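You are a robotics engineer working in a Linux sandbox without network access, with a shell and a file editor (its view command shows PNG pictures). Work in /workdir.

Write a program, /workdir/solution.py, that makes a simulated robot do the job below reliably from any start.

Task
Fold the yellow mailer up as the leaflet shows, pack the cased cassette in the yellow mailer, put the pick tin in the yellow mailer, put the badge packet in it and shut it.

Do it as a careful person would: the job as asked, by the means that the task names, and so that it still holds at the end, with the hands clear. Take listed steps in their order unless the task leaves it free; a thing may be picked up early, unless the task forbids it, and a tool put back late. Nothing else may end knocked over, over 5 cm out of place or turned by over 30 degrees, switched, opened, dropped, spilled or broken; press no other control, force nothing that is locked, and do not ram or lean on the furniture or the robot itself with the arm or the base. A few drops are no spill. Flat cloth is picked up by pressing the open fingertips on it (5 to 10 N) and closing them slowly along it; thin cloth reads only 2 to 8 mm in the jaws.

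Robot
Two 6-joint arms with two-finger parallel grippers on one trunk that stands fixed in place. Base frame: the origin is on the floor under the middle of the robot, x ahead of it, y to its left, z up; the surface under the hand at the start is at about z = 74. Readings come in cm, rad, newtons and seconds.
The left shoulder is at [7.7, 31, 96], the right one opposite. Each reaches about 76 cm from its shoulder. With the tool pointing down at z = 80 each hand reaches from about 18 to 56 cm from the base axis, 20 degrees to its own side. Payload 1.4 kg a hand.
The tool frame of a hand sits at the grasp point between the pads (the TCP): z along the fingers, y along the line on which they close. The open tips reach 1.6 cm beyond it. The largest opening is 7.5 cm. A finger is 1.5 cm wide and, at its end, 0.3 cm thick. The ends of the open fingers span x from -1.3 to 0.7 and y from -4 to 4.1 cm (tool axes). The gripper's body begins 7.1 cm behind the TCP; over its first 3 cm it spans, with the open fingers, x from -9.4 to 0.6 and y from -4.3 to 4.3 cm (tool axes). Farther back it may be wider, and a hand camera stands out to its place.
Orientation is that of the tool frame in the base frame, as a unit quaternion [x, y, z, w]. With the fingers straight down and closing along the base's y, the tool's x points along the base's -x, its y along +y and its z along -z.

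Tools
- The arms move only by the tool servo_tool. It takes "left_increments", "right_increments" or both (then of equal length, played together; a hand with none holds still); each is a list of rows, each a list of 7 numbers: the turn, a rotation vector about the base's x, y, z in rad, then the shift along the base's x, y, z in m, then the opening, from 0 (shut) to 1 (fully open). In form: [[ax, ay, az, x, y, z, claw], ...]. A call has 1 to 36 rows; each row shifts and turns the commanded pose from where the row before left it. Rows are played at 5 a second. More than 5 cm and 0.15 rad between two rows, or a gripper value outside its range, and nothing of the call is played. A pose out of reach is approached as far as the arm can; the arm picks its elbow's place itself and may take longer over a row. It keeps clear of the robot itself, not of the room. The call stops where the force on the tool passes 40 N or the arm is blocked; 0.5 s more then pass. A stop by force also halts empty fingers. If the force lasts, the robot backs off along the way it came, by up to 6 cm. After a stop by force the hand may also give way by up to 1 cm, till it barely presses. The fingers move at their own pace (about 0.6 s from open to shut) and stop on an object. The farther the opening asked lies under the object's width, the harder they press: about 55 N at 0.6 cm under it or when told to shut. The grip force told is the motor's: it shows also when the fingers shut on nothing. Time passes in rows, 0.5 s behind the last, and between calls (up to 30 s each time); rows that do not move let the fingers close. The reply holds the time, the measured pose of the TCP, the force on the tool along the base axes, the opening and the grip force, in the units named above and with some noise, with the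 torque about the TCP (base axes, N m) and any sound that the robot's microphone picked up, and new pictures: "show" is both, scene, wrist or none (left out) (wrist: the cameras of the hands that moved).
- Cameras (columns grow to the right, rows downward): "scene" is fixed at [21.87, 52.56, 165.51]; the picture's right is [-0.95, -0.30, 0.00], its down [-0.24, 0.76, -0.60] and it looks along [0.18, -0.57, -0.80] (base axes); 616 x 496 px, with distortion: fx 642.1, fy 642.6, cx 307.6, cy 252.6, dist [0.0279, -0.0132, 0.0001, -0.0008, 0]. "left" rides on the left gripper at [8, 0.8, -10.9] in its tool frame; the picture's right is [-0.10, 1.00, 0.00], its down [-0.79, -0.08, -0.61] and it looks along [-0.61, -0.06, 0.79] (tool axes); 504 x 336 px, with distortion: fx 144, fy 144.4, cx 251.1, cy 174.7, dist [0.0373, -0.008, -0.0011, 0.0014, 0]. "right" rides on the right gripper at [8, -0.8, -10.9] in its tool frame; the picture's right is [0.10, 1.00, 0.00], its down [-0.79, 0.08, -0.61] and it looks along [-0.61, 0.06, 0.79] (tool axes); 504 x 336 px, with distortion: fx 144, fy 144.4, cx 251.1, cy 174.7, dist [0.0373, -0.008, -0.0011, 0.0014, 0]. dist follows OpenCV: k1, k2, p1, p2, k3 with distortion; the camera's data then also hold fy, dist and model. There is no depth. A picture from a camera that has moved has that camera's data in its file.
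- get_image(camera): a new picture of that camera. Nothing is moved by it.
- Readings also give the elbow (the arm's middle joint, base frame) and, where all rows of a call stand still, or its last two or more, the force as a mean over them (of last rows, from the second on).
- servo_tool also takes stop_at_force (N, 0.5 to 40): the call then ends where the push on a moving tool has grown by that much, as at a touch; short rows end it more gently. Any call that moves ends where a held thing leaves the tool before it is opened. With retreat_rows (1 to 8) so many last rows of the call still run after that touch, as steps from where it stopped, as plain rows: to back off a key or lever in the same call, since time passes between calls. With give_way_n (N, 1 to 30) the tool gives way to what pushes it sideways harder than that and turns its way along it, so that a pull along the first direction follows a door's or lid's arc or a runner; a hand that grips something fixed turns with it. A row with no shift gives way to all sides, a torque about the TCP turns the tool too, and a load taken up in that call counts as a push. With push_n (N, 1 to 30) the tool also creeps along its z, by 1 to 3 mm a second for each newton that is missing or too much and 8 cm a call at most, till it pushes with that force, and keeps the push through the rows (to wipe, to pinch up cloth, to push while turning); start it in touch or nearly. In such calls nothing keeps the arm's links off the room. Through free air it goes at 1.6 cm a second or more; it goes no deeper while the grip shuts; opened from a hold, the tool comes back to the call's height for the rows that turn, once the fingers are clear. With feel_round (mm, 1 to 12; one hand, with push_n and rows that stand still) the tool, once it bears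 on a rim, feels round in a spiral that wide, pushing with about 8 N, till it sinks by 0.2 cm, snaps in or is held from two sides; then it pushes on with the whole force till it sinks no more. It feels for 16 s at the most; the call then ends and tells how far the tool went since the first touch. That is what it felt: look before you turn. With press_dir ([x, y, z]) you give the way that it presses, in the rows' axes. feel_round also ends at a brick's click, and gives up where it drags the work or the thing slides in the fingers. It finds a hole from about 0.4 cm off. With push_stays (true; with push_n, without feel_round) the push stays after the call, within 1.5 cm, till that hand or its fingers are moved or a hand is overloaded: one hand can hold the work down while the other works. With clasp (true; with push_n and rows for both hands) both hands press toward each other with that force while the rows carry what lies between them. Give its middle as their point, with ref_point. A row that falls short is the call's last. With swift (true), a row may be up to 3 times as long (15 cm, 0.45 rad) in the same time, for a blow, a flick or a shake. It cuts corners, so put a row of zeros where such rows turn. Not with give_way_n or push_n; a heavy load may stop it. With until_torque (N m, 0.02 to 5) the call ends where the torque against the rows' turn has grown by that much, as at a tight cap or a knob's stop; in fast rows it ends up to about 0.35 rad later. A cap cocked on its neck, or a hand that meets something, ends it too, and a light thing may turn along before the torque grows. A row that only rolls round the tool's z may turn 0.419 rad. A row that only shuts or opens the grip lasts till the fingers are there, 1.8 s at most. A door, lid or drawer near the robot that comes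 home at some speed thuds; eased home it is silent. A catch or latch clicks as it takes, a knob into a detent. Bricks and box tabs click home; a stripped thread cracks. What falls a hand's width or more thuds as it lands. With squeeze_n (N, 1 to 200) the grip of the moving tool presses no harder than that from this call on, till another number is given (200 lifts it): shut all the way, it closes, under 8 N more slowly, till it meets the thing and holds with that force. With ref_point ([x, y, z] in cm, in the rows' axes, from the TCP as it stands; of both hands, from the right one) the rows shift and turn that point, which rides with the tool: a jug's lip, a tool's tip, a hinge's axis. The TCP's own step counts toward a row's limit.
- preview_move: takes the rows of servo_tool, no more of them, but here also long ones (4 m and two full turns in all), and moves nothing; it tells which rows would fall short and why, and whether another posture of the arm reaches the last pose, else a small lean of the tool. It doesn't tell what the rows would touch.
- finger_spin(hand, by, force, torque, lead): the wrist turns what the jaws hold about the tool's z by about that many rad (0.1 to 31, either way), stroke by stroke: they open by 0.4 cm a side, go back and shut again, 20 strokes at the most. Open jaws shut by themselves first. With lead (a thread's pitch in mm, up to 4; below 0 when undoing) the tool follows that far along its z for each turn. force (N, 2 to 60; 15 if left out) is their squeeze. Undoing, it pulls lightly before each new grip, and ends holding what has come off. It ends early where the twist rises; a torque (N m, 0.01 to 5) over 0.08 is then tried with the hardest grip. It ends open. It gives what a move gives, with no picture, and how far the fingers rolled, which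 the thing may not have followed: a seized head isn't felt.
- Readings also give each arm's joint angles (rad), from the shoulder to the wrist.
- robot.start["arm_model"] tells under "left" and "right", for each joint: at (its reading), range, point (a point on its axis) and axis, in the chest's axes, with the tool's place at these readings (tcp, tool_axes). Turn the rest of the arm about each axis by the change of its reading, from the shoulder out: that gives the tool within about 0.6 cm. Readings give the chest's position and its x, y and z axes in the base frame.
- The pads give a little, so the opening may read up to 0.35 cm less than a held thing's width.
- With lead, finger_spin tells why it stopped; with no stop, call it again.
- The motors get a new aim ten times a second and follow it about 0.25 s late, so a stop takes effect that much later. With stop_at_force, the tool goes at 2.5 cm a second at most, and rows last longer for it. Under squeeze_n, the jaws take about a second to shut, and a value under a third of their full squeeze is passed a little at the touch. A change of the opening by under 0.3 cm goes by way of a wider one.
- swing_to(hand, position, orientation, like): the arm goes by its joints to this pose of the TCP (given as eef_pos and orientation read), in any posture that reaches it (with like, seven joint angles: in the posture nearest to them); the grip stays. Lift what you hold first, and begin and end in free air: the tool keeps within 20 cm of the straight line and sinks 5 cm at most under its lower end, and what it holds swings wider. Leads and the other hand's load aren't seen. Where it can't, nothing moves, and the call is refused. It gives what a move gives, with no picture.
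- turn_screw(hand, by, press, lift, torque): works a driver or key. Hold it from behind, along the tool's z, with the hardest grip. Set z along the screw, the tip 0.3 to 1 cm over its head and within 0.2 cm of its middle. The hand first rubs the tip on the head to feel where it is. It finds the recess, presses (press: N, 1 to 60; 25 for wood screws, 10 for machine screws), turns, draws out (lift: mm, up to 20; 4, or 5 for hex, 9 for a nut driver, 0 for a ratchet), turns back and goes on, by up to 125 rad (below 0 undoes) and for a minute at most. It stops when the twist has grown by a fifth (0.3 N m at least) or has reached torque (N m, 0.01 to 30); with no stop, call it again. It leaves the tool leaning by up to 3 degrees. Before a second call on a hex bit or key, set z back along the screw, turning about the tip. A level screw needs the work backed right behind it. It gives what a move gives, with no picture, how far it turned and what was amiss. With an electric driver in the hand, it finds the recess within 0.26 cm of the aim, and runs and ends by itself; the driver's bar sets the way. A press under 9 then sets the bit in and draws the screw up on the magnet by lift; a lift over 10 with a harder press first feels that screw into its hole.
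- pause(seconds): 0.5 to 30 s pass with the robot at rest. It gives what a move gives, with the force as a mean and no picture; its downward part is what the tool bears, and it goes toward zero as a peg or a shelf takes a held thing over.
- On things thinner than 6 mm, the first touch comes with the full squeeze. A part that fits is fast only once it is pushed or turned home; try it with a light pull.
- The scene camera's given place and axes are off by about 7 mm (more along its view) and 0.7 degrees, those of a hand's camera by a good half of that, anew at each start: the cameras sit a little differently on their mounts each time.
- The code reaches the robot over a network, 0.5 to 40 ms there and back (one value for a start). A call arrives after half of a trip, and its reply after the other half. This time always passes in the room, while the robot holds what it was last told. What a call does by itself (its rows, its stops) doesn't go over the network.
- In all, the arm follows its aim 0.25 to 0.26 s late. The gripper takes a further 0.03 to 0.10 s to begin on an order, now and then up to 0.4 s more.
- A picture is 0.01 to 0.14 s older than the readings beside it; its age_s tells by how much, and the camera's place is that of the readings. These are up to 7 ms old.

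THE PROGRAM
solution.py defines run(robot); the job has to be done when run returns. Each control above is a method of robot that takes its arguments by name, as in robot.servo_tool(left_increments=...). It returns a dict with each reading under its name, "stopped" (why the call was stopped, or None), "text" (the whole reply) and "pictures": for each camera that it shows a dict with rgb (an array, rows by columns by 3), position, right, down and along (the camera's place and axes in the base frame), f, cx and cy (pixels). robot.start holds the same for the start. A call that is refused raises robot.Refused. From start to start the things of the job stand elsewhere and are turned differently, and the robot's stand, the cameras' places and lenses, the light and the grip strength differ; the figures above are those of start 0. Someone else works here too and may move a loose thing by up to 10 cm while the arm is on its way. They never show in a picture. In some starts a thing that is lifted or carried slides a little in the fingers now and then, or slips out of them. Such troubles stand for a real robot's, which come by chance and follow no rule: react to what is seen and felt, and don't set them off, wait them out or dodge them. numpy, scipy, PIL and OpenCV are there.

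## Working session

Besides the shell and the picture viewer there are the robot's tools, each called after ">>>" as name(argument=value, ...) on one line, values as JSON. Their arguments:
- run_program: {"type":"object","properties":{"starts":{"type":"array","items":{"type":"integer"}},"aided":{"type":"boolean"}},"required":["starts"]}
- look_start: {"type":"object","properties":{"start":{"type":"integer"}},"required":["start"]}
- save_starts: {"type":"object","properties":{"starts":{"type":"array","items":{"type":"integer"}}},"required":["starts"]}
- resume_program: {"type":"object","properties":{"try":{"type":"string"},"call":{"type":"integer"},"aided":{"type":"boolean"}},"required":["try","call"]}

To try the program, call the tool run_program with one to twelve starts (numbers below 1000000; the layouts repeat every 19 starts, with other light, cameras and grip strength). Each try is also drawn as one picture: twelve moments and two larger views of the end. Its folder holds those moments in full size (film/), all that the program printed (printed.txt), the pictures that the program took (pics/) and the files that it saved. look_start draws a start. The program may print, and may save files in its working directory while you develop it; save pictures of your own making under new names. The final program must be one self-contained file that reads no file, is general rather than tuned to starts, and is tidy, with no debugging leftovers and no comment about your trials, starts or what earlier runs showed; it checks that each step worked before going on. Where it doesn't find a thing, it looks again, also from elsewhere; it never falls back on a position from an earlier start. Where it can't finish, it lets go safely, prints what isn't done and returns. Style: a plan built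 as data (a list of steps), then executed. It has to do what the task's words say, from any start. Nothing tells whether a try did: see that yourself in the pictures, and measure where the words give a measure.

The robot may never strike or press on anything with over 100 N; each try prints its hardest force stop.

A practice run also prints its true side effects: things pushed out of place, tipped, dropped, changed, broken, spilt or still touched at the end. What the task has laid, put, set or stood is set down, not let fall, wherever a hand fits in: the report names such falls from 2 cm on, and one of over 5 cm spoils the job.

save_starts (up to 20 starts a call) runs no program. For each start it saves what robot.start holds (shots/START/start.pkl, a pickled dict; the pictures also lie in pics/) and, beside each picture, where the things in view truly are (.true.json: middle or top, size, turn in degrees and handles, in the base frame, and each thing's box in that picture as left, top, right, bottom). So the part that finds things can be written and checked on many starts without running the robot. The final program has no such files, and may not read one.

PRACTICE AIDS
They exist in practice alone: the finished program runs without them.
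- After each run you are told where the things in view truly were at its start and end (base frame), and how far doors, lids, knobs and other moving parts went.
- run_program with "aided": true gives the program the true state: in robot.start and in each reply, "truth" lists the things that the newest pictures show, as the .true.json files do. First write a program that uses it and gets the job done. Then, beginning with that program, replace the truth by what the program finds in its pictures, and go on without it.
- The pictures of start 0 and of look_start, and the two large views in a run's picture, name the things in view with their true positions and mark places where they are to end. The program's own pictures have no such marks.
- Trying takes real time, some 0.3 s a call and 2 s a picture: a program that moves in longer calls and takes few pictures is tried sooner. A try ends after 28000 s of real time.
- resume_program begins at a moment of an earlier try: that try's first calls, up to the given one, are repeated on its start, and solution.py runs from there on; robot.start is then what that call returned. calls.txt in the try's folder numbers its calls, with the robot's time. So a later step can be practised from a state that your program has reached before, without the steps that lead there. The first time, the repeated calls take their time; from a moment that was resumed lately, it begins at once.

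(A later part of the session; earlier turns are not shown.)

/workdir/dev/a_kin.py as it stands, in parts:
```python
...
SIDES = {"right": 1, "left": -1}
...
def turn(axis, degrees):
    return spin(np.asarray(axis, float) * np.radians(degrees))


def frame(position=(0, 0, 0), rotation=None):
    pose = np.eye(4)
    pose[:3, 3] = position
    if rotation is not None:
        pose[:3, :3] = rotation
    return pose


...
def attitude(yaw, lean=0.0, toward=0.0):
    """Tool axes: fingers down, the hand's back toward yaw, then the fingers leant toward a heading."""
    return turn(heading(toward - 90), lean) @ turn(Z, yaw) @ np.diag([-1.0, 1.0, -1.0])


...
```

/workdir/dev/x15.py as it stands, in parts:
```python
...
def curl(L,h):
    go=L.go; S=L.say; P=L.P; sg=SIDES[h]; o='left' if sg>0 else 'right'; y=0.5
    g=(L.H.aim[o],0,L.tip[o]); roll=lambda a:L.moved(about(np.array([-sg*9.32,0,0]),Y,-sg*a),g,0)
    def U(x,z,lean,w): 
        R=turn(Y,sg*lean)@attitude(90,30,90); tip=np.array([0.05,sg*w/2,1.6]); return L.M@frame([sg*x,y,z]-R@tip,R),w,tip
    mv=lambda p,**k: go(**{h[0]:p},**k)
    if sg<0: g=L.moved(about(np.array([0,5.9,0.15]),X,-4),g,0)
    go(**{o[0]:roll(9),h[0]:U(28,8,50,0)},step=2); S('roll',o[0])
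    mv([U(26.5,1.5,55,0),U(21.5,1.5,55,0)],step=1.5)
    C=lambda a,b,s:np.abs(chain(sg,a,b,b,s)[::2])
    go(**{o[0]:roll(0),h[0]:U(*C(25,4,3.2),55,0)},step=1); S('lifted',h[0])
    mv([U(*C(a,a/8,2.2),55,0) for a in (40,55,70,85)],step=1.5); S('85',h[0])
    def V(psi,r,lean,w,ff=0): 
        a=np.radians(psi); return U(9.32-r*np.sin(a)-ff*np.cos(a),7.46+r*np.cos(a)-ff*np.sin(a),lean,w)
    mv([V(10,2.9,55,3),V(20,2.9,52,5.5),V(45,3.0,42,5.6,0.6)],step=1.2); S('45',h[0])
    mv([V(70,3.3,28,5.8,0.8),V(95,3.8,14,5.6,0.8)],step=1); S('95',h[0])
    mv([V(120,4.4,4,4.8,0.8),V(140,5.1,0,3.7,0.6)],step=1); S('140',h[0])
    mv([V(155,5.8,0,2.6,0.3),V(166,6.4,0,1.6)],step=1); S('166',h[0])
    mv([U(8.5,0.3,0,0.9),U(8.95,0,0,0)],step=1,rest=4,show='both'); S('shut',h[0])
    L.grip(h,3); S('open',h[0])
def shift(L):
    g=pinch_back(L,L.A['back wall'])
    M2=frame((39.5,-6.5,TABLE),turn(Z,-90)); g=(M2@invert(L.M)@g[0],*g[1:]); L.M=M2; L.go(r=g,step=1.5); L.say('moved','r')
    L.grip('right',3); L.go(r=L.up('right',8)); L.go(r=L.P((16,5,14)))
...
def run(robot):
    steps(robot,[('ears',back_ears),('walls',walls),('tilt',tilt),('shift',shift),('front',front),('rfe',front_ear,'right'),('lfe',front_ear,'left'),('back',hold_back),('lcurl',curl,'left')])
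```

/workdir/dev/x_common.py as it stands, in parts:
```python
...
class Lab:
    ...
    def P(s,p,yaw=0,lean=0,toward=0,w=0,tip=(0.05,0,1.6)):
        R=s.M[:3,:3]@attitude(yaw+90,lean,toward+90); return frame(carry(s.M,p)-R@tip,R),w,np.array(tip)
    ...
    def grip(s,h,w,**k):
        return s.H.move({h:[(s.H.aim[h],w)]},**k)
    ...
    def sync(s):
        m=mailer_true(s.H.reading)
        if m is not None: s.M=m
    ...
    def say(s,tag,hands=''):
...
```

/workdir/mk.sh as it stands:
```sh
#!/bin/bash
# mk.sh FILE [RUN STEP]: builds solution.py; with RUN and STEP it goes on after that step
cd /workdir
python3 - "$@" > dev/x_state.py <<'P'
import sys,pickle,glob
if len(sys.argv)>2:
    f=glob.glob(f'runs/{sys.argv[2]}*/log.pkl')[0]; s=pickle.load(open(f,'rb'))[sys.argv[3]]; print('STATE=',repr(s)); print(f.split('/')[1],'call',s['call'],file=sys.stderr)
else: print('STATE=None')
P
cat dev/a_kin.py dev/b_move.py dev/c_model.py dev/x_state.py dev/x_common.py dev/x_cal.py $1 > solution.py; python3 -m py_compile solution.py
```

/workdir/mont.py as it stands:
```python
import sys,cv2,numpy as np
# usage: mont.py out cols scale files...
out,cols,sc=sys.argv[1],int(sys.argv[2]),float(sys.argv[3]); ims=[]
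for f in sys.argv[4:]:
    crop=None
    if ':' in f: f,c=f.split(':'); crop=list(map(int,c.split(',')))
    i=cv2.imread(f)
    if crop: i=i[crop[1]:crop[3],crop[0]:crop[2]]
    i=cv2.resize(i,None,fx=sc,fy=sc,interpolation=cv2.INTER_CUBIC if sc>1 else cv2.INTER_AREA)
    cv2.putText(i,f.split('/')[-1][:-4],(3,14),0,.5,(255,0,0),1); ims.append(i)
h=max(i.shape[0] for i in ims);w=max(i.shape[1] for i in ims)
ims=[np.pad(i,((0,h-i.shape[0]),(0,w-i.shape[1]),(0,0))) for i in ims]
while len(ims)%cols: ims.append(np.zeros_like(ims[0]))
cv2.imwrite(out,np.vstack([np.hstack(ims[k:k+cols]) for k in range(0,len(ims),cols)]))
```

View /workdir/start0/pics/000_scene.png

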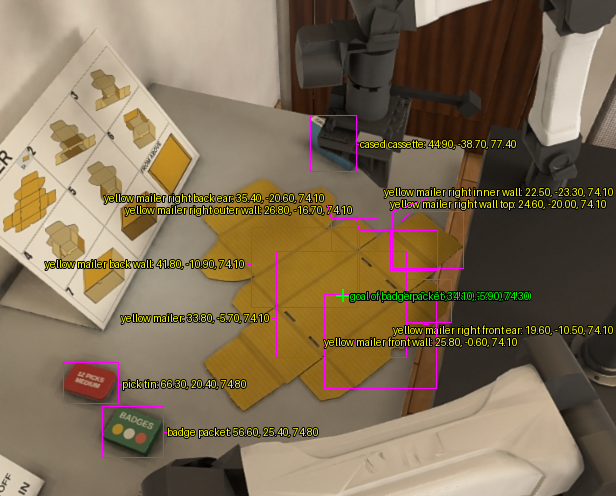

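```bash
cd /workdir && python3 mont.py v/a.png 2 1.3 runs/042_start6/pics/143_scene.png runs/042_start6/pics/143_left.png
```

```text
(no output)
```

View /workdir/v/a.png

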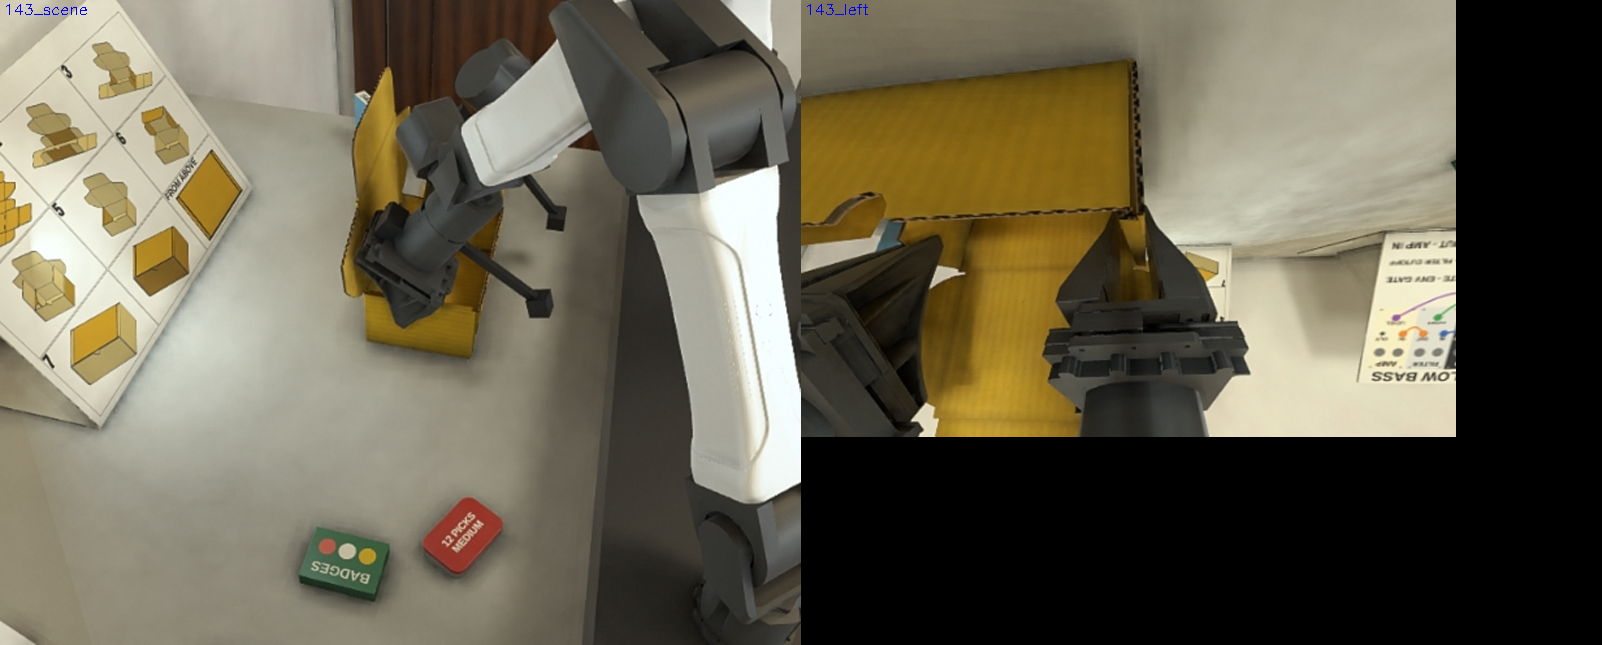

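```bash
cd /workdir && python3 - <<'E'
s=open('dev/x15.py').read()
a=s.index("    mv([V(155,5.8"); b=s.index("def shift(L)")
s=s[:a]+'''def seat(L,h):
    go=L.go; S=L.say; sg=SIDES[h]; y=0.5
    def U(x,z,lean,w): 
        R=turn(Y,sg*lean)@attitude(90,30,90); tip=np.array([0.05,sg*w/2,1.6]); return L.M@frame([sg*x,y,z]-R@tip,R),w,tip
    mv=lambda p,**k: go(**{h[0]:p},**k)
    mv([U(7.0,4.0,0,2.4)],step=0.5,squeeze_n=10); S('a',h[0])
    mv([U(8.0,4.0,0,1.4)],step=0.5); S('b',h[0])
    mv([U(8.95,4.0,0,0)],step=0.5,rest=4); S('shut',h[0])
    mv([U(8.95,2.0,0,0)],step=0.5); S('down',h[0])
    mv([U(8.95,0,0,0)],step=0.5); S('down',h[0])
    mv([U(8.95,-2,0,0)],step=0.5,show='both'); S('down',h[0])
    mv([U(8.95,3,0,0)],step=1); L.grip(h,3); S('open',h[0])
'''+s[b:]
s=s.replace("('lcurl',curl,'left')]","('lcurl',curl,'left'),('lseat',seat,'left')]")
open('dev/x16.py','w').write(s)
E
./mk.sh dev/x16.py 040 back
```

```text
040_start6 call 102
```

>>> resume_program(try="040_start6", call=102, aided=true)

```text
start 6: the program ran to its end; ended at 241 s after 15 calls; force stops 0; side effects: mailer right back ear is still touched; mailer left inner is still touched; mailer left dust is still touched; picture: runs/043_start6/film.png
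truly, at the start (base frame, cm): yellow mailer middle [32.6, -3.9, 74.1], turned -103.0 degrees; cased cassette middle [50.3, -36.3, 77.4], turned -44.0 degrees; yellow mailer inside top [33.0, -3.9, 74.3], turned -103.0 degrees; pick tin middle [27.3, 22.3, 74.8], turned -118.0 degrees; badge packet middle [37.1, 27.4, 74.8], turned -1.0 degrees; yellow mailer right outer wall middle [29.5, -16.5, 74.1], turned to -0.0 degrees (shut 90.0, open 0.0); yellow mailer right wall top middle [28.6, -20.4, 74.1], turned to 0.0 degrees (shut 90.0, open 0.0); yellow mailer right back ear middle [39.0, -17.4, 74.1], turned to 0.0 degrees (shut 90.0, open 0.0); yellow mailer right front ear middle [20.7, -13.0, 74.1], turned to -0.0 degrees (shut 90.0, open 0.0); yellow mailer left front ear middle [26.1, 9.7, 74.1], turned to -0.0 degrees (shut 90.0, open 0.0); yellow mailer left wall top middle [36.5, 12.7, 74.1], turned to 0.0 degrees (shut 90.0, open 0.0); yellow mailer right inner wall middle [27.7, -24.2, 74.1], turned to 0.0 degrees (shut 90.0, open 0.0); yellow mailer left outer wall middle [35.6, 8.8, 74.1], turned to -0.0 degrees (shut 90.0, open 0.0); yellow mailer back wall middle [41.9, -6.1, 74.1], turned to -0.0 degrees (shut 90.0, open 0.0); yellow mailer left inner wall middle [37.4, 16.5, 74.1], turned to 0.0 degrees (shut 90.0, open 0.0); yellow mailer front wall middle [23.3, -1.6, 74.1], turned to -0.0 degrees (shut 90.0, open 0.0)
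truly, at the end (base frame, cm): yellow mailer middle [36.2, -9.4, 74.2], turned -87.0 degrees; cased cassette middle [50.3, -36.3, 77.4], turned -44.0 degrees; pick tin middle [27.3, 22.3, 74.8], turned -118.0 degrees; badge packet middle [37.1, 27.4, 74.8], turned -1.0 degrees; yellow mailer left inner wall middle [35.8, -2.1, 78.2], turned to 59.4 degrees (shut 90.0, open 0.0); yellow mailer left outer wall middle [35.7, 0.0, 77.9], turned to 89.1 degrees (shut 90.0, open 0.0); yellow mailer right back ear middle [40.1, -17.9, 77.7], turned to 95.3 degrees (shut 90.0, open 0.0); yellow mailer left wall top middle [35.7, -0.3, 81.5], turned to 96.7 degrees (shut 90.0, open 0.0); yellow mailer left front ear middle [32.2, -0.6, 77.9], turned to 89.5 degrees (shut 90.0, open 0.0); yellow mailer right front ear middle [33.3, -18.5, 77.8], turned to 90.5 degrees (shut 90.0, open 0.0); yellow mailer right outer wall middle [37.0, -22.4, 74.2], turned to 0.5 degrees (shut 90.0, open 0.0); yellow mailer right lid wing middle [43.4, -20.0, 87.1], turned to 0.1 degrees (shut 90.0, open 0.0); yellow mailer back wall middle [42.2, -9.0, 77.8], turned to 88.4 degrees (shut 90.0, open 0.0); yellow mailer right wall top middle [37.2, -26.3, 74.2], turned to -0.1 degrees (shut 90.0, open 0.0); yellow mailer left lid wing middle [42.3, 1.9, 87.2], turned to -1.5 degrees (shut 90.0, open 0.0); yellow mailer front wall middle [30.1, -9.7, 77.8], turned to 86.3 degrees (shut 90.0, open 0.0)
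truly, parts that move: yellow mailer right outer wall turns from 90 (shut) to 0 (open) degrees: -0 at the start, -0 to 8.4 on the way, 0.5 at the end; yellow mailer right wall top turns from 90 (shut) to 0 (open) degrees: 0 at the start, -0.2 to 0 on the way, -0.1 at the end; yellow mailer right back ear turns from 90 (shut) to 0 (open) degrees: 0 at the start, 0 to 96.2 on the way, 95.3 at the end; yellow mailer right front ear turns from 90 (shut) to 0 (open) degrees: -0 at the start, -0 to 90.5 on the way, 90.5 at the end; yellow mailer left front ear turns from 90 (shut) to 0 (open) degrees: -0 at the start, -0 to 91.9 on the way, 89.5 at the end; yellow mailer left wall top turns from 90 (shut) to 0 (open) degrees: 0 at the start, -0.2 to 99.4 on the way, 96.7 at the end; yellow mailer right inner wall turns from 90 (shut) to 0 (open) degrees: 0 at the start, 0 to 0.2 on the way, 0.2 at the end; yellow mailer left outer wall turns from 90 (shut) to 0 (open) degrees: -0 at the start, -0 to 90.4 on the way, 89.1 at the end
# lcurl
roll[103] r(9.6,3.0,5.3 F-2,-2,-1 w0.2) row8 bw89 M0.0,0.0,0,t8
lifted[105] l(-19.5,0.3,4.7 F-1,-0,-5 w0.0) liw8 lwt9 row1 low22 M0.2,-0.2,0,t1
85[106] l(-9.7,0.4,9.9 F-3,-4,0 w0.0) liw4 rbe94 lwt5 low84 lbe89 M0.6,-0.4,1,t0
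45[107] l(-6.7,0.7,9.6 F-3,-1,2 w5.6) lwt34 liw12 low90 M0.7,-0.5,1,t0
95[108] l(-5.2,1.0,7.2 F-6,-6,4 w5.6) lwt88 liw9 M0.7,-0.4,1,t0
140[109] l(-5.3,1.4,4.8 F-0,0,4 w3.5) lwt99 liw37 M0.6,-0.4,1,t0
# lseat
a[110] l(-6.9,1.4,4.6 F2,4,-1 w2.4) liw54 M0.2,-0.3,2,t0
b[111] l(-7.6,1.4,4.5 F2,1,2 w1.9) liw62 lfe90 M0.2,-0.3,2,t0
shut[112] l(-8.4,1.4,4.5 F2,2,1 w1.9) rbe95 M0.2,-0.3,2,t0
down[113] l(-8.3,1.4,4.4 F-3,-3,12 w1.9) M0.2,-0.3,2,t0
LAG left 4.2
down[114] l(-8.3,1.6,4.1 F-5,-6,17 w2.0) M0.2,-0.3,2,t0
LAG left 5.1
down[115] l(-8.1,2.5,2.8 F-7,-7,18 w2.4) lwt98 M0.4,-0.1,0,t0
open[117] l(-8.1,1.3,3.1 F3,2,-0 w3.0) llw-2 M0.1,-0.4,2,t0
```

```bash
cd /workdir && python3 - <<'E'
s=open('dev/x16.py').read()
a=s.index("    mv([V(10,2.9"); b=s.index("def shift(L)")
s=s[:a]+'''    mv([V(10,3.4,55,3),V(20,3.5,52,5.5),V(45,3.8,42,6.2,0.4)],step=1.2); S('45',h[0])
    mv([V(70,4.1,28,6.4,0.5),V(95,4.5,14,6.4,0.5)],step=1); S('95',h[0])
    mv([V(120,5.0,0,5.8,0.4),V(138,5.8,-10,5.6,0.3)],step=1); S('140',h[0])
def seat(L,h):
    go=L.go; S=L.say; sg=SIDES[h]; y=0.5
    def U(x,z,lean,w): 
        R=turn(Y,sg*lean)@attitude(90,30,90); tip=np.array([0.05,sg*w/2,1.6]); return L.M@frame([sg*x,y,z]-R@tip,R),w,tip
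    mv=lambda p,**k: go(**{h[0]:p},**k)
    l=np.radians(15)
    C=lambda w,s=4.9:U(9.5+s*np.sin(l)-w*np.cos(l),7.6-s*np.cos(l)-w*np.sin(l),-15,w)
    mv([C(4.6)],step=0.5,squeeze_n=25); S('a',h[0])
    mv([C(3.6)],step=0.3); S('b',h[0])
    mv([C(2.8)],step=0.3); S('c',h[0])
    mv([C(1.6)],step=0.3,rest=2,show='both'); S('shut',h[0])
    mv([C(2.7)],step=0.3); S('ease',h[0])
    mv([C(4)],step=0.3,show='both'); S('open',h[0])
'''+s[b:]
s=s.replace("for a in (40,55,70,85)]","for a in (40,55,70,85)]").replace("C(a,a/8,2.2)","C(a,a/8,2.8)")
open('dev/x16.py','w').write(s)
E
./mk.sh dev/x16.py 040 back
```

```text
040_start6 call 102
```

>>> resume_program(try="040_start6", call=102, aided=true)

```text
start 6: the program ran to its end; ended at 238 s after 13 calls; force stops 0; side effects: mailer right back ear is still touched; mailer left side is still touched; mailer left inner is still touched; picture: runs/044_start6/film.png
truly, at the start (base frame, cm): yellow mailer middle [32.6, -3.9, 74.1], turned -103.0 degrees; cased cassette middle [50.3, -36.3, 77.4], turned -44.0 degrees; yellow mailer inside top [33.0, -3.9, 74.3], turned -103.0 degrees; pick tin middle [27.3, 22.3, 74.8], turned -118.0 degrees; badge packet middle [37.1, 27.4, 74.8], turned -1.0 degrees; yellow mailer right outer wall middle [29.5, -16.5, 74.1], turned to -0.0 degrees (shut 90.0, open 0.0); yellow mailer right wall top middle [28.6, -20.4, 74.1], turned to 0.0 degrees (shut 90.0, open 0.0); yellow mailer right back ear middle [39.0, -17.4, 74.1], turned to 0.0 degrees (shut 90.0, open 0.0); yellow mailer right front ear middle [20.7, -13.0, 74.1], turned to -0.0 degrees (shut 90.0, open 0.0); yellow mailer left front ear middle [26.1, 9.7, 74.1], turned to -0.0 degrees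 (shut 90.0, open 0.0); yellow mailer left wall top middle [36.5, 12.7, 74.1], turned to 0.0 degrees (shut 90.0, open 0.0); yellow mailer right inner wall middle [27.7, -24.2, 74.1], turned to 0.0 degrees (shut 90.0, open 0.0); yellow mailer left outer wall middle [35.6, 8.8, 74.1], turned to -0.0 degrees (shut 90.0, open 0.0); yellow mailer back wall middle [41.9, -6.1, 74.1], turned to -0.0 degrees (shut 90.0, open 0.0); yellow mailer left inner wall middle [37.4, 16.5, 74.1], turned to 0.0 degrees (shut 90.0, open 0.0); yellow mailer front wall middle [23.3, -1.6, 74.1], turned to -0.0 degrees (shut 90.0, open 0.0)
truly, at the end (base frame, cm): yellow mailer middle [36.7, -9.2, 74.1], turned -90.0 degrees; cased cassette middle [50.3, -36.3, 77.4], turned -44.0 degrees; pick tin middle [27.3, 22.3, 74.8], turned -118.0 degrees; badge packet middle [37.1, 27.4, 74.8], turned -1.0 degrees; yellow mailer left inner wall middle [36.6, -1.7, 78.3], turned to 81.8 degrees (shut 90.0, open 0.0); yellow mailer left outer wall middle [36.6, 0.2, 77.8], turned to 88.7 degrees (shut 90.0, open 0.0); yellow mailer right back ear middle [40.1, -18.1, 77.7], turned to 92.9 degrees (shut 90.0, open 0.0); yellow mailer left wall top middle [36.6, -0.1, 81.5], turned to 77.7 degrees (shut 90.0, open 0.0); yellow mailer left front ear middle [33.1, -0.3, 77.8], turned to 89.4 degrees (shut 90.0, open 0.0); yellow mailer right front ear middle [33.2, -18.2, 77.8], turned to 90.5 degrees (shut 90.0, open 0.0); yellow mailer right outer wall middle [36.8, -22.2, 74.2], turned to 0.4 degrees (shut 90.0, open 0.0); yellow mailer right lid wing middle [43.2, -20.1, 87.2], turned to 0.1 degrees (shut 90.0, open 0.0); yellow mailer back wall middle [42.7, -9.2, 77.8], turned to 88.4 degrees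 (shut 90.0, open 0.0); yellow mailer right wall top middle [36.8, -26.2, 74.2], turned to -0.1 degrees (shut 90.0, open 0.0); yellow mailer front wall middle [30.5, -9.3, 77.8], turned to 86.3 degrees (shut 90.0, open 0.0); yellow mailer left lid wing middle [43.0, 1.7, 87.2], turned to 0.0 degrees (shut 90.0, open 0.0)
truly, parts that move: yellow mailer right outer wall turns from 90 (shut) to 0 (open) degrees: -0 at the start, -0 to 8.4 on the way, 0.4 at the end; yellow mailer right wall top turns from 90 (shut) to 0 (open) degrees: 0 at the start, -0.2 to 0 on the way, -0.1 at the end; yellow mailer right back ear turns from 90 (shut) to 0 (open) degrees: 0 at the start, 0 to 93 on the way, 92.9 at the end; yellow mailer right front ear turns from 90 (shut) to 0 (open) degrees: -0 at the start, -0 to 90.5 on the way, 90.5 at the end; yellow mailer left front ear turns from 90 (shut) to 0 (open) degrees: -0 at the start, -0 to 91.9 on the way, 89.4 at the end; yellow mailer left wall top turns from 90 (shut) to 0 (open) degrees: 0 at the start, -0.2 to 99.4 on the way, 77.7 at the end; yellow mailer right inner wall turns from 90 (shut) to 0 (open) degrees: 0 at the start, 0 to 0.2 on the way, 0.2 at the end; yellow mailer left outer wall turns from 90 (shut) to 0 (open) degrees: -0 at the start, -0 to 90.4 on the way, 88.7 at the end
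# lcurl
roll[103] r(9.6,3.0,5.3 F-2,-2,-1 w0.2) row8 bw89 M0.0,0.0,0,t8
lifted[105] l(-19.5,0.3,4.7 F-1,-0,-5 w0.0) liw8 lwt9 row1 low22 M0.2,-0.2,0,t1
85[106] l(-9.5,0.4,10.5 F0,3,-1 w0.0) liw4 rbe93 lwt5 low85 lbe89 M0.3,-0.3,1,t1
45[107] l(-6.4,0.7,10.1 F-3,-1,1 w6.2) lwt32 liw13 low90 M0.5,-0.3,0,t0
95[108] l(-4.4,0.9,7.5 F-3,-1,3 w6.4) lwt83 liw10 M0.5,-0.3,0,t0
140[109] l(-4.4,1.2,3.8 F-1,-1,1 w5.6) liw34 lwt99 M0.5,-0.3,0,t0
# lseat
a[110] l(-5.7,1.3,2.9 F-2,-1,2 w4.6) liw48
b[111] l(-6.8,1.4,2.8 F6,4,-0 w3.5) liw62
c[112] l(-7.3,1.4,3.0 F0,-0,-1 w2.9) liw78 lwt87 lbe92
shut[113] l(-8.2,1.3,3.4 F-2,-1,2 w1.7) liw106 lwt69
ease[114] l(-7.6,1.1,2.9 F-2,-1,1 w2.7) liw90 lwt79 lfe90
open[115] l(-6.6,0.8,2.5 F-7,-4,2 w4.0) liw82 low89 lwt78
```

```bash
cd /workdir && python3 - <<'E'
s=open('dev/x16.py').read()
s=s.replace('''    mv([C(1.6)],step=0.3,rest=2,show='both'); S('shut',h[0])
    mv([C(2.7)],step=0.3); S('ease',h[0])
''','''    mv([C(1.6)],step=0.3); S('d',h[0])
    L.grip(h,0,rest=3,show='both'); S('shut',h[0])
    mv([U(8.7,2.5,-5,0)],step=0.4); S('upright',h[0])
    mv([U(8.9,1.5,0,0)],step=0.4); S('down',h[0])
    mv([C(2.7)],step=0.3); S('ease',h[0])
''')
open('dev/x16.py','w').write(s)
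E
./mk.sh dev/x16.py 044 lcurl
```

```text
044_start6 call 109
```

>>> resume_program(try="044_start6", call=109, aided=true)

```text
start 6: the program ran to its end; ended at 242 s after 9 calls; force stops 0; side effects: mailer right back ear is still touched; mailer left side is still touched; mailer left inner is still touched; picture: runs/045_start6/film.png
truly, at the start (base frame, cm): yellow mailer middle [32.6, -3.9, 74.1], turned -103.0 degrees; cased cassette middle [50.3, -36.3, 77.4], turned -44.0 degrees; yellow mailer inside top [33.0, -3.9, 74.3], turned -103.0 degrees; pick tin middle [27.3, 22.3, 74.8], turned -118.0 degrees; badge packet middle [37.1, 27.4, 74.8], turned -1.0 degrees; yellow mailer right outer wall middle [29.5, -16.5, 74.1], turned to -0.0 degrees (shut 90.0, open 0.0); yellow mailer right wall top middle [28.6, -20.4, 74.1], turned to 0.0 degrees (shut 90.0, open 0.0); yellow mailer right back ear middle [39.0, -17.4, 74.1], turned to 0.0 degrees (shut 90.0, open 0.0); yellow mailer right front ear middle [20.7, -13.0, 74.1], turned to -0.0 degrees (shut 90.0, open 0.0); yellow mailer left front ear middle [26.1, 9.7, 74.1], turned to -0.0 degrees (shut 90.0, open 0.0); yellow mailer left wall top middle [36.5, 12.7, 74.1], turned to 0.0 degrees (shut 90.0, open 0.0); yellow mailer right inner wall middle [27.7, -24.2, 74.1], turned to 0.0 degrees (shut 90.0, open 0.0); yellow mailer left outer wall middle [35.6, 8.8, 74.1], turned to -0.0 degrees (shut 90.0, open 0.0); yellow mailer back wall middle [41.9, -6.1, 74.1], turned to -0.0 degrees (shut 90.0, open 0.0); yellow mailer left inner wall middle [37.4, 16.5, 74.1], turned to 0.0 degrees (shut 90.0, open 0.0); yellow mailer front wall middle [23.3, -1.6, 74.1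], turned to -0.0 degrees (shut 90.0, open 0.0)
truly, at the end (base frame, cm): yellow mailer middle [36.7, -9.3, 74.1], turned -89.0 degrees; cased cassette middle [50.3, -36.3, 77.4], turned -44.0 degrees; pick tin middle [27.3, 22.3, 74.8], turned -118.0 degrees; badge packet middle [37.1, 27.4, 74.8], turned -1.0 degrees; yellow mailer left inner wall middle [36.6, -1.8, 78.3], turned to 86.3 degrees (shut 90.0, open 0.0); yellow mailer left outer wall middle [36.6, 0.1, 77.8], turned to 88.7 degrees (shut 90.0, open 0.0); yellow mailer right back ear middle [40.1, -18.1, 77.7], turned to 93.2 degrees (shut 90.0, open 0.0); yellow mailer left wall top middle [36.6, -0.2, 81.6], turned to 74.0 degrees (shut 90.0, open 0.0); yellow mailer left front ear middle [33.1, -0.3, 77.8], turned to 89.4 degrees (shut 90.0, open 0.0); yellow mailer right front ear middle [33.3, -18.3, 77.8], turned to 90.5 degrees (shut 90.0, open 0.0); yellow mailer right outer wall middle [36.8, -22.3, 74.2], turned to 0.4 degrees (shut 90.0, open 0.0); yellow mailer right lid wing middle [43.2, -20.2, 87.2], turned to 0.1 degrees (shut 90.0, open 0.0); yellow mailer back wall middle [42.7, -9.3, 77.8], turned to 88.4 degrees (shut 90.0, open 0.0); yellow mailer right wall top middle [36.8, -26.3, 74.2], turned to -0.1 degrees (shut 90.0, open 0.0); yellow mailer front wall middle [30.5, -9.4, 77.8], turned to 86.3 degrees (shut 90.0, open 0.0); yellow mailer left lid wing middle [43.0, 1.7, 87.2], turned to 0.0 degrees (shut 90.0, open 0.0)
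truly, parts that move: yellow mailer right outer wall turns from 90 (shut) to 0 (open) degrees: -0 at the start, -0 to 8.4 on the way, 0.4 at the end; yellow mailer right wall top turns from 90 (shut) to 0 (open) degrees: 0 at the start, -0.2 to 0 on the way, -0.1 at the end; yellow mailer right back ear turns from 90 (shut) to 0 (open) degrees: 0 at the start, 0 to 93.3 on the way, 93.2 at the end; yellow mailer right front ear turns from 90 (shut) to 0 (open) degrees: -0 at the start, -0 to 90.5 on the way, 90.5 at the end; yellow mailer left front ear turns from 90 (shut) to 0 (open) degrees: -0 at the start, -0 to 92.6 on the way, 89.4 at the end; yellow mailer left wall top turns from 90 (shut) to 0 (open) degrees: 0 at the start, -0.2 to 99.4 on the way, 74 at the end; yellow mailer right inner wall turns from 90 (shut) to 0 (open) degrees: 0 at the start, 0 to 0.2 on the way, 0.2 at the end; yellow mailer left outer wall turns from 90 (shut) to 0 (open) degrees: -0 at the start, -0 to 90.4 on the way, 88.7 at the end
# lseat
a[110] l(-5.6,1.4,3.0 F-1,0,1 w4.7) liw47
b[111] l(-6.7,1.3,2.9 F-3,-0,4 w3.4) liw60
c[112] l(-7.2,1.4,3.1 F2,2,1 w3.0) liw71 lwt92
d[113] l(-8.0,1.4,3.6 F4,3,2 w2.1) liw96 lwt75 lbe93
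shut[114] l(-8.3,1.4,3.4 F-5,-3,2 w1.4) liw110 lwt70 M0.2,0.0,0,t0
upright[115] l(-8.7,1.3,3.5 F-2,-1,2 w1.0) liw112 lwt68 M0.2,0.0,0,t0
down[116] l(-8.8,1.4,3.4 F1,-1,7 w0.9) lfe90 M0.2,0.0,0,t0
ease[117] l(-7.6,0.7,2.6 F-0,2,-0 w2.7) liw95 lwt76
open[118] l(-6.5,0.7,2.4 F-2,-1,0 w4.0) liw86 low89 lwt74 M0.1,0.0,1,t0
```

```bash
cd /workdir && python3 - <<'E'
s=open('dev/x16.py').read()
a=s.index("    mv([C(4.6)]"); b=s.index("def shift(L)")
s=s[:a]+'''    mv([C(4.6),C(1.6),U(8.7,3,-5,0),U(8.9,3,0,0)],step=0.5,squeeze_n=25); S('upright',h[0])
    L.grip(h,0,squeeze_n=5,rest=3); S('light',h[0])
    for z in (1.5,0,-1.5,-3): mv([U(8.9,z,0,0)],step=0.5); S('down',h[0])
    mv([U(8.9,1.5,0,0)],step=1); S('up',h[0])
    L.grip(h,3,show='both',squeeze_n=200); S('open',h[0])
'''+s[b:]
open('dev/x16.py','w').write(s)
E
./mk.sh dev/x16.py 044 lcurl
```

```text
044_start6 call 109
```

>>> resume_program(try="044_start6", call=109, aided=true)

```text
start 6: the program ran to its end; ended at 243 s after 8 calls; force stops 0; side effects: mailer right back ear is still touched; mailer left inner is still touched; picture: runs/046_start6/film.png
truly, at the start (base frame, cm): yellow mailer middle [32.6, -3.9, 74.1], turned -103.0 degrees; cased cassette middle [50.3, -36.3, 77.4], turned -44.0 degrees; yellow mailer inside top [33.0, -3.9, 74.3], turned -103.0 degrees; pick tin middle [27.3, 22.3, 74.8], turned -118.0 degrees; badge packet middle [37.1, 27.4, 74.8], turned -1.0 degrees; yellow mailer right outer wall middle [29.5, -16.5, 74.1], turned to -0.0 degrees (shut 90.0, open 0.0); yellow mailer right wall top middle [28.6, -20.4, 74.1], turned to 0.0 degrees (shut 90.0, open 0.0); yellow mailer right back ear middle [39.0, -17.4, 74.1], turned to 0.0 degrees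 (shut 90.0, open 0.0); yellow mailer right front ear middle [20.7, -13.0, 74.1], turned to -0.0 degrees (shut 90.0, open 0.0); yellow mailer left front ear middle [26.1, 9.7, 74.1], turned to -0.0 degrees (shut 90.0, open 0.0); yellow mailer left wall top middle [36.5, 12.7, 74.1], turned to 0.0 degrees (shut 90.0, open 0.0); yellow mailer right inner wall middle [27.7, -24.2, 74.1], turned to 0.0 degrees (shut 90.0, open 0.0); yellow mailer left outer wall middle [35.6, 8.8, 74.1], turned to -0.0 degrees (shut 90.0, open 0.0); yellow mailer back wall middle [41.9, -6.1, 74.1], turned to -0.0 degrees (shut 90.0, open 0.0); yellow mailer left inner wall middle [37.4, 16.5, 74.1], turned to 0.0 degrees (shut 90.0, open 0.0); yellow mailer front wall middle [23.3, -1.6, 74.1], turned to -0.0 degrees (shut 90.0, open 0.0)
truly, at the end (base frame, cm): yellow mailer middle [36.4, -9.2, 74.2], turned -88.0 degrees; cased cassette middle [50.3, -36.3, 77.4], turned -44.0 degrees; pick tin middle [27.3, 22.3, 74.8], turned -118.0 degrees; badge packet middle [37.1, 27.4, 74.8], turned -1.0 degrees; yellow mailer left outer wall middle [36.0, 0.2, 78.0], turned to 89.1 degrees (shut 90.0, open 0.0); yellow mailer left inner wall middle [36.1, -1.3, 78.3], turned to 93.7 degrees (shut 90.0, open 0.0); yellow mailer right back ear middle [40.1, -17.9, 77.7], turned to 94.2 degrees (shut 90.0, open 0.0); yellow mailer left front ear middle [32.6, -0.3, 78.0], turned to 89.5 degrees (shut 90.0, open 0.0); yellow mailer left wall top middle [36.0, -0.1, 81.7], turned to 72.8 degrees (shut 90.0, open 0.0); yellow mailer right front ear middle [33.3, -18.3, 77.8], turned to 90.5 degrees (shut 90.0, open 0.0); yellow mailer right outer wall middle [36.9, -22.2, 74.2], turned to 0.6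 degrees (shut 90.0, open 0.0); yellow mailer right lid wing middle [43.4, -19.9, 87.1], turned to 0.1 degrees (shut 90.0, open 0.0); yellow mailer back wall middle [42.4, -9.0, 77.9], turned to 88.4 degrees (shut 90.0, open 0.0); yellow mailer right wall top middle [37.1, -26.1, 74.2], turned to -0.1 degrees (shut 90.0, open 0.0); yellow mailer front wall middle [30.3, -9.4, 77.8], turned to 86.3 degrees (shut 90.0, open 0.0); yellow mailer left lid wing middle [42.6, 1.9, 87.3], turned to -1.5 degrees (shut 90.0, open 0.0)
truly, parts that move: yellow mailer right outer wall turns from 90 (shut) to 0 (open) degrees: -0 at the start, -0 to 0.6 on the way, 0.6 at the end; yellow mailer right wall top turns from 90 (shut) to 0 (open) degrees: 0 at the start, -0.1 to 0 on the way, -0.1 at the end; yellow mailer right back ear turns from 90 (shut) to 0 (open) degrees: 0 at the start, 0 to 94.2 on the way, 94.2 at the end; yellow mailer right front ear turns from 90 (shut) to 0 (open) degrees: -0 at the start, -0 to 90.5 on the way, 90.5 at the end; yellow mailer left front ear turns from 90 (shut) to 0 (open) degrees: -0 at the start, -0 to 91.4 on the way, 89.5 at the end; yellow mailer left wall top turns from 90 (shut) to 0 (open) degrees: 0 at the start, 0 to 99.2 on the way, 72.8 at the end; yellow mailer right inner wall turns from 90 (shut) to 0 (open) degrees: 0 at the start, 0 to 0 on the way, 0 at the end; yellow mailer left outer wall turns from 90 (shut) to 0 (open) degrees: -0 at the start, -0 to 90.3 on the way, 89.1 at the end
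# lseat
upright[110] l(-8.6,1.2,3.6 F5,6,-1 w1.4) liw99 lwt73 lfe90
light[111] l(-8.7,1.2,3.5 F1,2,0 w1.4)
down[112] l(-8.7,1.2,3.5 F-1,-2,9 w1.4)
down[113] l(-8.6,1.4,2.4 F-3,-1,7 w1.5)
down[114] l(-8.5,1.7,1.1 F-4,-3,9 w1.6) liw102
LAG left 4.2
down[115] l(-8.5,1.7,1.1 F-7,-7,20 w1.6)
up[116] l(-8.7,1.2,1.4 F2,1,-2 w1.6) rbe94 llw-2 M0.0,-0.3,2,t1
open[117] l(-8.7,0.9,1.6 F1,-1,-0 w3.1) liw94 M0.0,-0.3,2,t0
```

```bash
cd /workdir && python3 - <<'E'
s=open('dev/x16.py').read()
s=s.replace("""    mv([C(4.6),C(1.6),U(8.7,3,-5,0),U(8.9,3,0,0)],step=0.5,squeeze_n=25); S('upright',h[0])
""","""    mv([C(4.6),C(1.6)],step=0.5); L.grip(h,0,rest=3); S('shut',h[0])
    mv([U(8.9,3,0,0)],step=0.5); S('upright',h[0])
""").replace("for z in (1.5,0,-1.5,-3)","for z in (1.5,0,-1.5,-2.5)")
open('dev/x16.py','w').write(s)
E
./mk.sh dev/x16.py 044 lcurl
```

```text
044_start6 call 109
```

>>> resume_program(try="044_start6", call=109, aided=true)

```text
start 6: the program ran to its end; ended at 244 s after 10 calls; force stops 0; side effects: mailer right back ear is still touched; picture: runs/047_start6/film.png
truly, at the start (base frame, cm): yellow mailer middle [32.6, -3.9, 74.1], turned -103.0 degrees; cased cassette middle [50.3, -36.3, 77.4], turned -44.0 degrees; yellow mailer inside top [33.0, -3.9, 74.3], turned -103.0 degrees; pick tin middle [27.3, 22.3, 74.8], turned -118.0 degrees; badge packet middle [37.1, 27.4, 74.8], turned -1.0 degrees; yellow mailer right outer wall middle [29.5, -16.5, 74.1], turned to -0.0 degrees (shut 90.0, open 0.0); yellow mailer right wall top middle [28.6, -20.4, 74.1], turned to 0.0 degrees (shut 90.0, open 0.0); yellow mailer right back ear middle [39.0, -17.4, 74.1], turned to 0.0 degrees (shut 90.0, open 0.0); yellow mailer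 right front ear middle [20.7, -13.0, 74.1], turned to -0.0 degrees (shut 90.0, open 0.0); yellow mailer left front ear middle [26.1, 9.7, 74.1], turned to -0.0 degrees (shut 90.0, open 0.0); yellow mailer left wall top middle [36.5, 12.7, 74.1], turned to 0.0 degrees (shut 90.0, open 0.0); yellow mailer right inner wall middle [27.7, -24.2, 74.1], turned to 0.0 degrees (shut 90.0, open 0.0); yellow mailer left outer wall middle [35.6, 8.8, 74.1], turned to -0.0 degrees (shut 90.0, open 0.0); yellow mailer back wall middle [41.9, -6.1, 74.1], turned to -0.0 degrees (shut 90.0, open 0.0); yellow mailer left inner wall middle [37.4, 16.5, 74.1], turned to 0.0 degrees (shut 90.0, open 0.0); yellow mailer front wall middle [23.3, -1.6, 74.1], turned to -0.0 degrees (shut 90.0, open 0.0)
truly, at the end (base frame, cm): yellow mailer middle [36.5, -9.7, 74.2], turned -88.0 degrees; cased cassette middle [50.3, -36.3, 77.4], turned -44.0 degrees; pick tin middle [27.3, 22.3, 74.8], turned -118.0 degrees; badge packet middle [37.1, 27.4, 74.8], turned -1.0 degrees; yellow mailer left outer wall middle [36.2, -0.4, 78.0], turned to 89.7 degrees (shut 90.0, open 0.0); yellow mailer left inner wall middle [36.2, -1.1, 78.1], turned to 98.7 degrees (shut 90.0, open 0.0); yellow mailer right back ear middle [40.2, -18.4, 77.8], turned to 95.4 degrees (shut 90.0, open 0.0); yellow mailer left front ear middle [32.7, -0.8, 78.0], turned to 89.5 degrees (shut 90.0, open 0.0); yellow mailer left wall top middle [36.2, -0.8, 81.6], turned to 81.0 degrees (shut 90.0, open 0.0); yellow mailer right front ear middle [33.3, -18.8, 77.8], turned to 90.5 degrees (shut 90.0, open 0.0); yellow mailer right outer wall middle [36.9, -22.7, 74.2], turned to 0.6 degrees (shut 90.0, open 0.0); yellow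 mailer right lid wing middle [43.4, -20.5, 87.1], turned to 0.1 degrees (shut 90.0, open 0.0); yellow mailer back wall middle [42.5, -9.5, 77.9], turned to 88.2 degrees (shut 90.0, open 0.0); yellow mailer right wall top middle [37.1, -26.7, 74.2], turned to -0.1 degrees (shut 90.0, open 0.0); yellow mailer front wall middle [30.4, -9.9, 77.8], turned to 86.2 degrees (shut 90.0, open 0.0); yellow mailer lid middle [43.0, -9.6, 87.3], turned to -2.1 degrees (shut 90.0, open 0.0)
truly, parts that move: yellow mailer right outer wall turns from 90 (shut) to 0 (open) degrees: -0 at the start, -0 to 1.9 on the way, 0.6 at the end; yellow mailer right wall top turns from 90 (shut) to 0 (open) degrees: 0 at the start, -0.1 to 0 on the way, -0.1 at the end; yellow mailer right back ear turns from 90 (shut) to 0 (open) degrees: 0 at the start, 0 to 95.6 on the way, 95.4 at the end; yellow mailer right front ear turns from 90 (shut) to 0 (open) degrees: -0 at the start, -0 to 90.5 on the way, 90.5 at the end; yellow mailer left front ear turns from 90 (shut) to 0 (open) degrees: -0 at the start, -0 to 91.4 on the way, 89.5 at the end; yellow mailer left wall top turns from 90 (shut) to 0 (open) degrees: 0 at the start, 0 to 99.2 on the way, 81 at the end; yellow mailer right inner wall turns from 90 (shut) to 0 (open) degrees: 0 at the start, 0 to 0 on the way, 0 at the end; yellow mailer left outer wall turns from 90 (shut) to 0 (open) degrees: -0 at the start, -0 to 90.4 on the way, 89.7 at the end
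# lseat
shut[111] l(-7.6,1.6,4.5 F-4,-3,4 w1.0) liw114 lwt65 rbe95 row2 M0.6,0.2,0,t2
upright[112] l(-8.3,1.5,4.0 F7,5,0 w0.8) liw120 lwt60 M0.8,0.1,1,t0
light[113] l(-8.3,1.5,3.9 F2,2,3 w0.9) liw118 lwt61 M0.8,0.1,1,t0
down[114] l(-8.3,1.5,3.7 F-1,-1,8 w0.9) liw103 lwt78 lfe90 M0.8,0.1,0,t0
down[115] l(-8.3,1.7,2.6 F-3,-3,10 w1.0) liw100 lwt81 M0.8,0.1,0,t0 heard: click, click
down[116] l(-8.2,1.9,1.1 F-1,-2,10 w1.0) M0.8,0.1,0,t0
down[117] l(-8.2,1.9,1.1 F-4,-4,16 w1.0) M0.8,0.1,0,t0
up[118] l(-8.6,1.3,1.4 F2,2,-4 w0.9) llw-2 M0.5,-0.2,2,t1
open[119] l(-9.0,0.7,1.1 F2,0,-1 w3.0) M0.5,-0.2,2,t0
```

```bash
cd /workdir && python3 - <<'E'
s=open('dev/x16.py').read()
a=s.index("    for z in (1.5,0,-1.5,-2.5)"); b=s.index("def shift(L)")
s=s[:a]+'''    mv([U(8.9,-1.5,0,0)],step=0.5); S('down',h[0])
    mv([U(8.9,1.5,0,1.2),U(8.9,2.5,0,2)],step=1,squeeze_n=200); S('up',h[0])
    L.sync(); mv([U(8.95,2.5,0,2),U(8.95,2.5,0,0)]); S('hold',h[0])
def swap(L):
    L.grip('right',3); g=L.H.aim['right']; L.go(r=[(g@frame((0,0,-8)),3),L.P((22,0,14),0,25,0)]); L.say('swap')
def free(L):
    for h in SIDES: L.grip(h,3)
    L.go(**{h[0]:(L.H.aim[h]@frame((0,0,-9)),3) for h in SIDES}); L.go(l=L.P((-22,-4,16),w=7.5),r=L.P((22,-4,16),w=7.5),show='both'); L.say('free')
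'''+s[b:]
s=s.replace("('lseat',seat,'left')]","('lseat',seat,'left'),('swap',swap),('rcurl',curl,'right'),('rseat',seat,'right'),('free',free)]")
open('dev/x16.py','w').write(s)
E
./mk.sh dev/x16.py 044 lcurl
```

```text
044_start6 call 109
```

>>> resume_program(try="044_start6", call=109, aided=true)

```text
start 6: the program ran to its end; ended at 258 s after 16 calls; force stops 0; side effects: mailer right inner is still touched; mailer left side is still touched; mailer left inner is still touched; picture: runs/048_start6/film.png
truly, at the start (base frame, cm): yellow mailer middle [32.6, -3.9, 74.1], turned -103.0 degrees; cased cassette middle [50.3, -36.3, 77.4], turned -44.0 degrees; yellow mailer inside top [33.0, -3.9, 74.3], turned -103.0 degrees; pick tin middle [27.3, 22.3, 74.8], turned -118.0 degrees; badge packet middle [37.1, 27.4, 74.8], turned -1.0 degrees; yellow mailer right outer wall middle [29.5, -16.5, 74.1], turned to -0.0 degrees (shut 90.0, open 0.0); yellow mailer right wall top middle [28.6, -20.4, 74.1], turned to 0.0 degrees (shut 90.0, open 0.0); yellow mailer right back ear middle [39.0, -17.4, 74.1], turned to 0.0 degrees (shut 90.0, open 0.0); yellow mailer right front ear middle [20.7, -13.0, 74.1], turned to -0.0 degrees (shut 90.0, open 0.0); yellow mailer left front ear middle [26.1, 9.7, 74.1], turned to -0.0 degrees (shut 90.0, open 0.0); yellow mailer left wall top middle [36.5, 12.7, 74.1], turned to 0.0 degrees (shut 90.0, open 0.0); yellow mailer right inner wall middle [27.7, -24.2, 74.1], turned to 0.0 degrees (shut 90.0, open 0.0); yellow mailer left outer wall middle [35.6, 8.8, 74.1], turned to -0.0 degrees (shut 90.0, open 0.0); yellow mailer back wall middle [41.9, -6.1, 74.1], turned to -0.0 degrees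 (shut 90.0, open 0.0); yellow mailer left inner wall middle [37.4, 16.5, 74.1], turned to 0.0 degrees (shut 90.0, open 0.0); yellow mailer front wall middle [23.3, -1.6, 74.1], turned to -0.0 degrees (shut 90.0, open 0.0)
truly, at the end (base frame, cm): yellow mailer middle [36.2, -8.8, 74.4], turned -90.0 degrees; cased cassette middle [50.3, -36.3, 77.4], turned -44.0 degrees; pick tin middle [27.3, 22.3, 74.8], turned -118.0 degrees; badge packet middle [37.1, 27.4, 74.8], turned -1.0 degrees; yellow mailer left outer wall middle [36.3, 0.5, 78.3], turned to 89.7 degrees (shut 90.0, open 0.0); yellow mailer left inner wall middle [36.3, -0.1, 78.4], turned to 97.9 degrees (shut 90.0, open 0.0); yellow mailer right inner wall middle [36.3, -14.8, 79.1], turned to 32.9 degrees (shut 90.0, open 0.0); yellow mailer right wall top middle [36.3, -17.9, 81.5], turned to 99.4 degrees (shut 90.0, open 0.0); yellow mailer right outer wall middle [36.3, -18.1, 77.9], turned to 90.3 degrees (shut 90.0, open 0.0); yellow mailer left front ear middle [32.8, 0.2, 78.4], turned to 89.5 degrees (shut 90.0, open 0.0); yellow mailer right back ear middle [39.7, -17.8, 77.8], turned to 90.0 degrees (shut 90.0, open 0.0); yellow mailer left back ear middle [39.7, 0.2, 78.2], turned to 89.5 degrees (shut 90.0, open 0.0); yellow mailer left wall top middle [36.3, 0.1, 82.0], turned to 82.5 degrees (shut 90.0, open 0.0); yellow mailer right front ear middle [32.8, -17.8, 77.9], turned to 90.0 degrees (shut 90.0, open 0.0); yellow mailer back wall middle [42.3, -8.8, 78.0], turned to 87.6 degrees (shut 90.0, open 0.0); yellow mailer right lid wing middle [43.0, -20.0, 87.1], turned to 0.1 degrees (shut 90.0, open 0.0)
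truly, parts that move: yellow mailer right outer wall turns from 90 (shut) to 0 (open) degrees: -0 at the start, -0 to 90.3 on the way, 90.3 at the end; yellow mailer right wall top turns from 90 (shut) to 0 (open) degrees: 0 at the start, -0.1 to 99.4 on the way, 99.4 at the end; yellow mailer right back ear turns from 90 (shut) to 0 (open) degrees: 0 at the start, 0 to 95.3 on the way, 90 at the end; yellow mailer right front ear turns from 90 (shut) to 0 (open) degrees: -0 at the start, -0 to 90.5 on the way, 90 at the end; yellow mailer left front ear turns from 90 (shut) to 0 (open) degrees: -0 at the start, -0 to 91.4 on the way, 89.5 at the end; yellow mailer left wall top turns from 90 (shut) to 0 (open) degrees: 0 at the start, 0 to 99.2 on the way, 82.5 at the end; yellow mailer right inner wall turns from 90 (shut) to 0 (open) degrees: 0 at the start, 0 to 32.9 on the way, 32.9 at the end; yellow mailer left outer wall turns from 90 (shut) to 0 (open) degrees: -0 at the start, -0 to 90.4 on the way, 89.7 at the end
# lseat
shut[111] l(-7.5,1.7,4.4 F-4,-3,4 w1.0) liw113 lwt67 rbe95 M0.7,0.2,0,t2
upright[112] l(-8.3,1.5,4.0 F3,2,0 w0.8) liw120 lwt60 M0.8,0.1,0,t0
light[113] l(-8.3,1.5,3.9 F2,1,1 w0.9) M0.8,0.1,0,t0
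down[114] l(-8.3,1.8,1.1 F-2,-2,12 w0.9) liw98 lfe90 lwt82 M0.8,0.1,0,t0 heard: click, click
up[115] l(-8.4,0.4,2.1 F1,2,-4 w2.0) M0.2,-0.1,1,t1
hold[116] l(-9.4,0.4,2.3 F-5,-3,1 w0.8) rbe93 M-0.5,0.0,0,t1
# swap
swap[118]
# rcurl
roll[119] l(-9.5,-0.0,2.0 F4,2,0 w0.8) M-0.3,-0.8,-1,t7
lifted[121] r(20.1,0.9,5.2 F3,1,-2 w0.0) riw9 rwt10 row20 rbe90 M-0.4,-0.5,-1,t2
85[122] r(9.8,0.9,10.9 F-0,-0,-3 w0.0) riw4 rwt5 row84 M-0.4,-0.5,-1,t2
45[123] r(6.8,1.1,10.6 F2,-0,1 w6.1) rwt30 riw13 row90 M-0.4,-0.5,-1,t2
95[124] r(5.0,1.4,7.5 F1,-2,3 w6.4) rwt90 riw10 M-0.5,-0.4,-1,t2
FAIL Trouble('right hand out of reach, approached as far as the arm can: row 4 (row 4: the arm would meet the other arm; short by 0.4 cm and 0.052 rad)') [('run', 520), ('steps', 392), ('curl', 495)]
```

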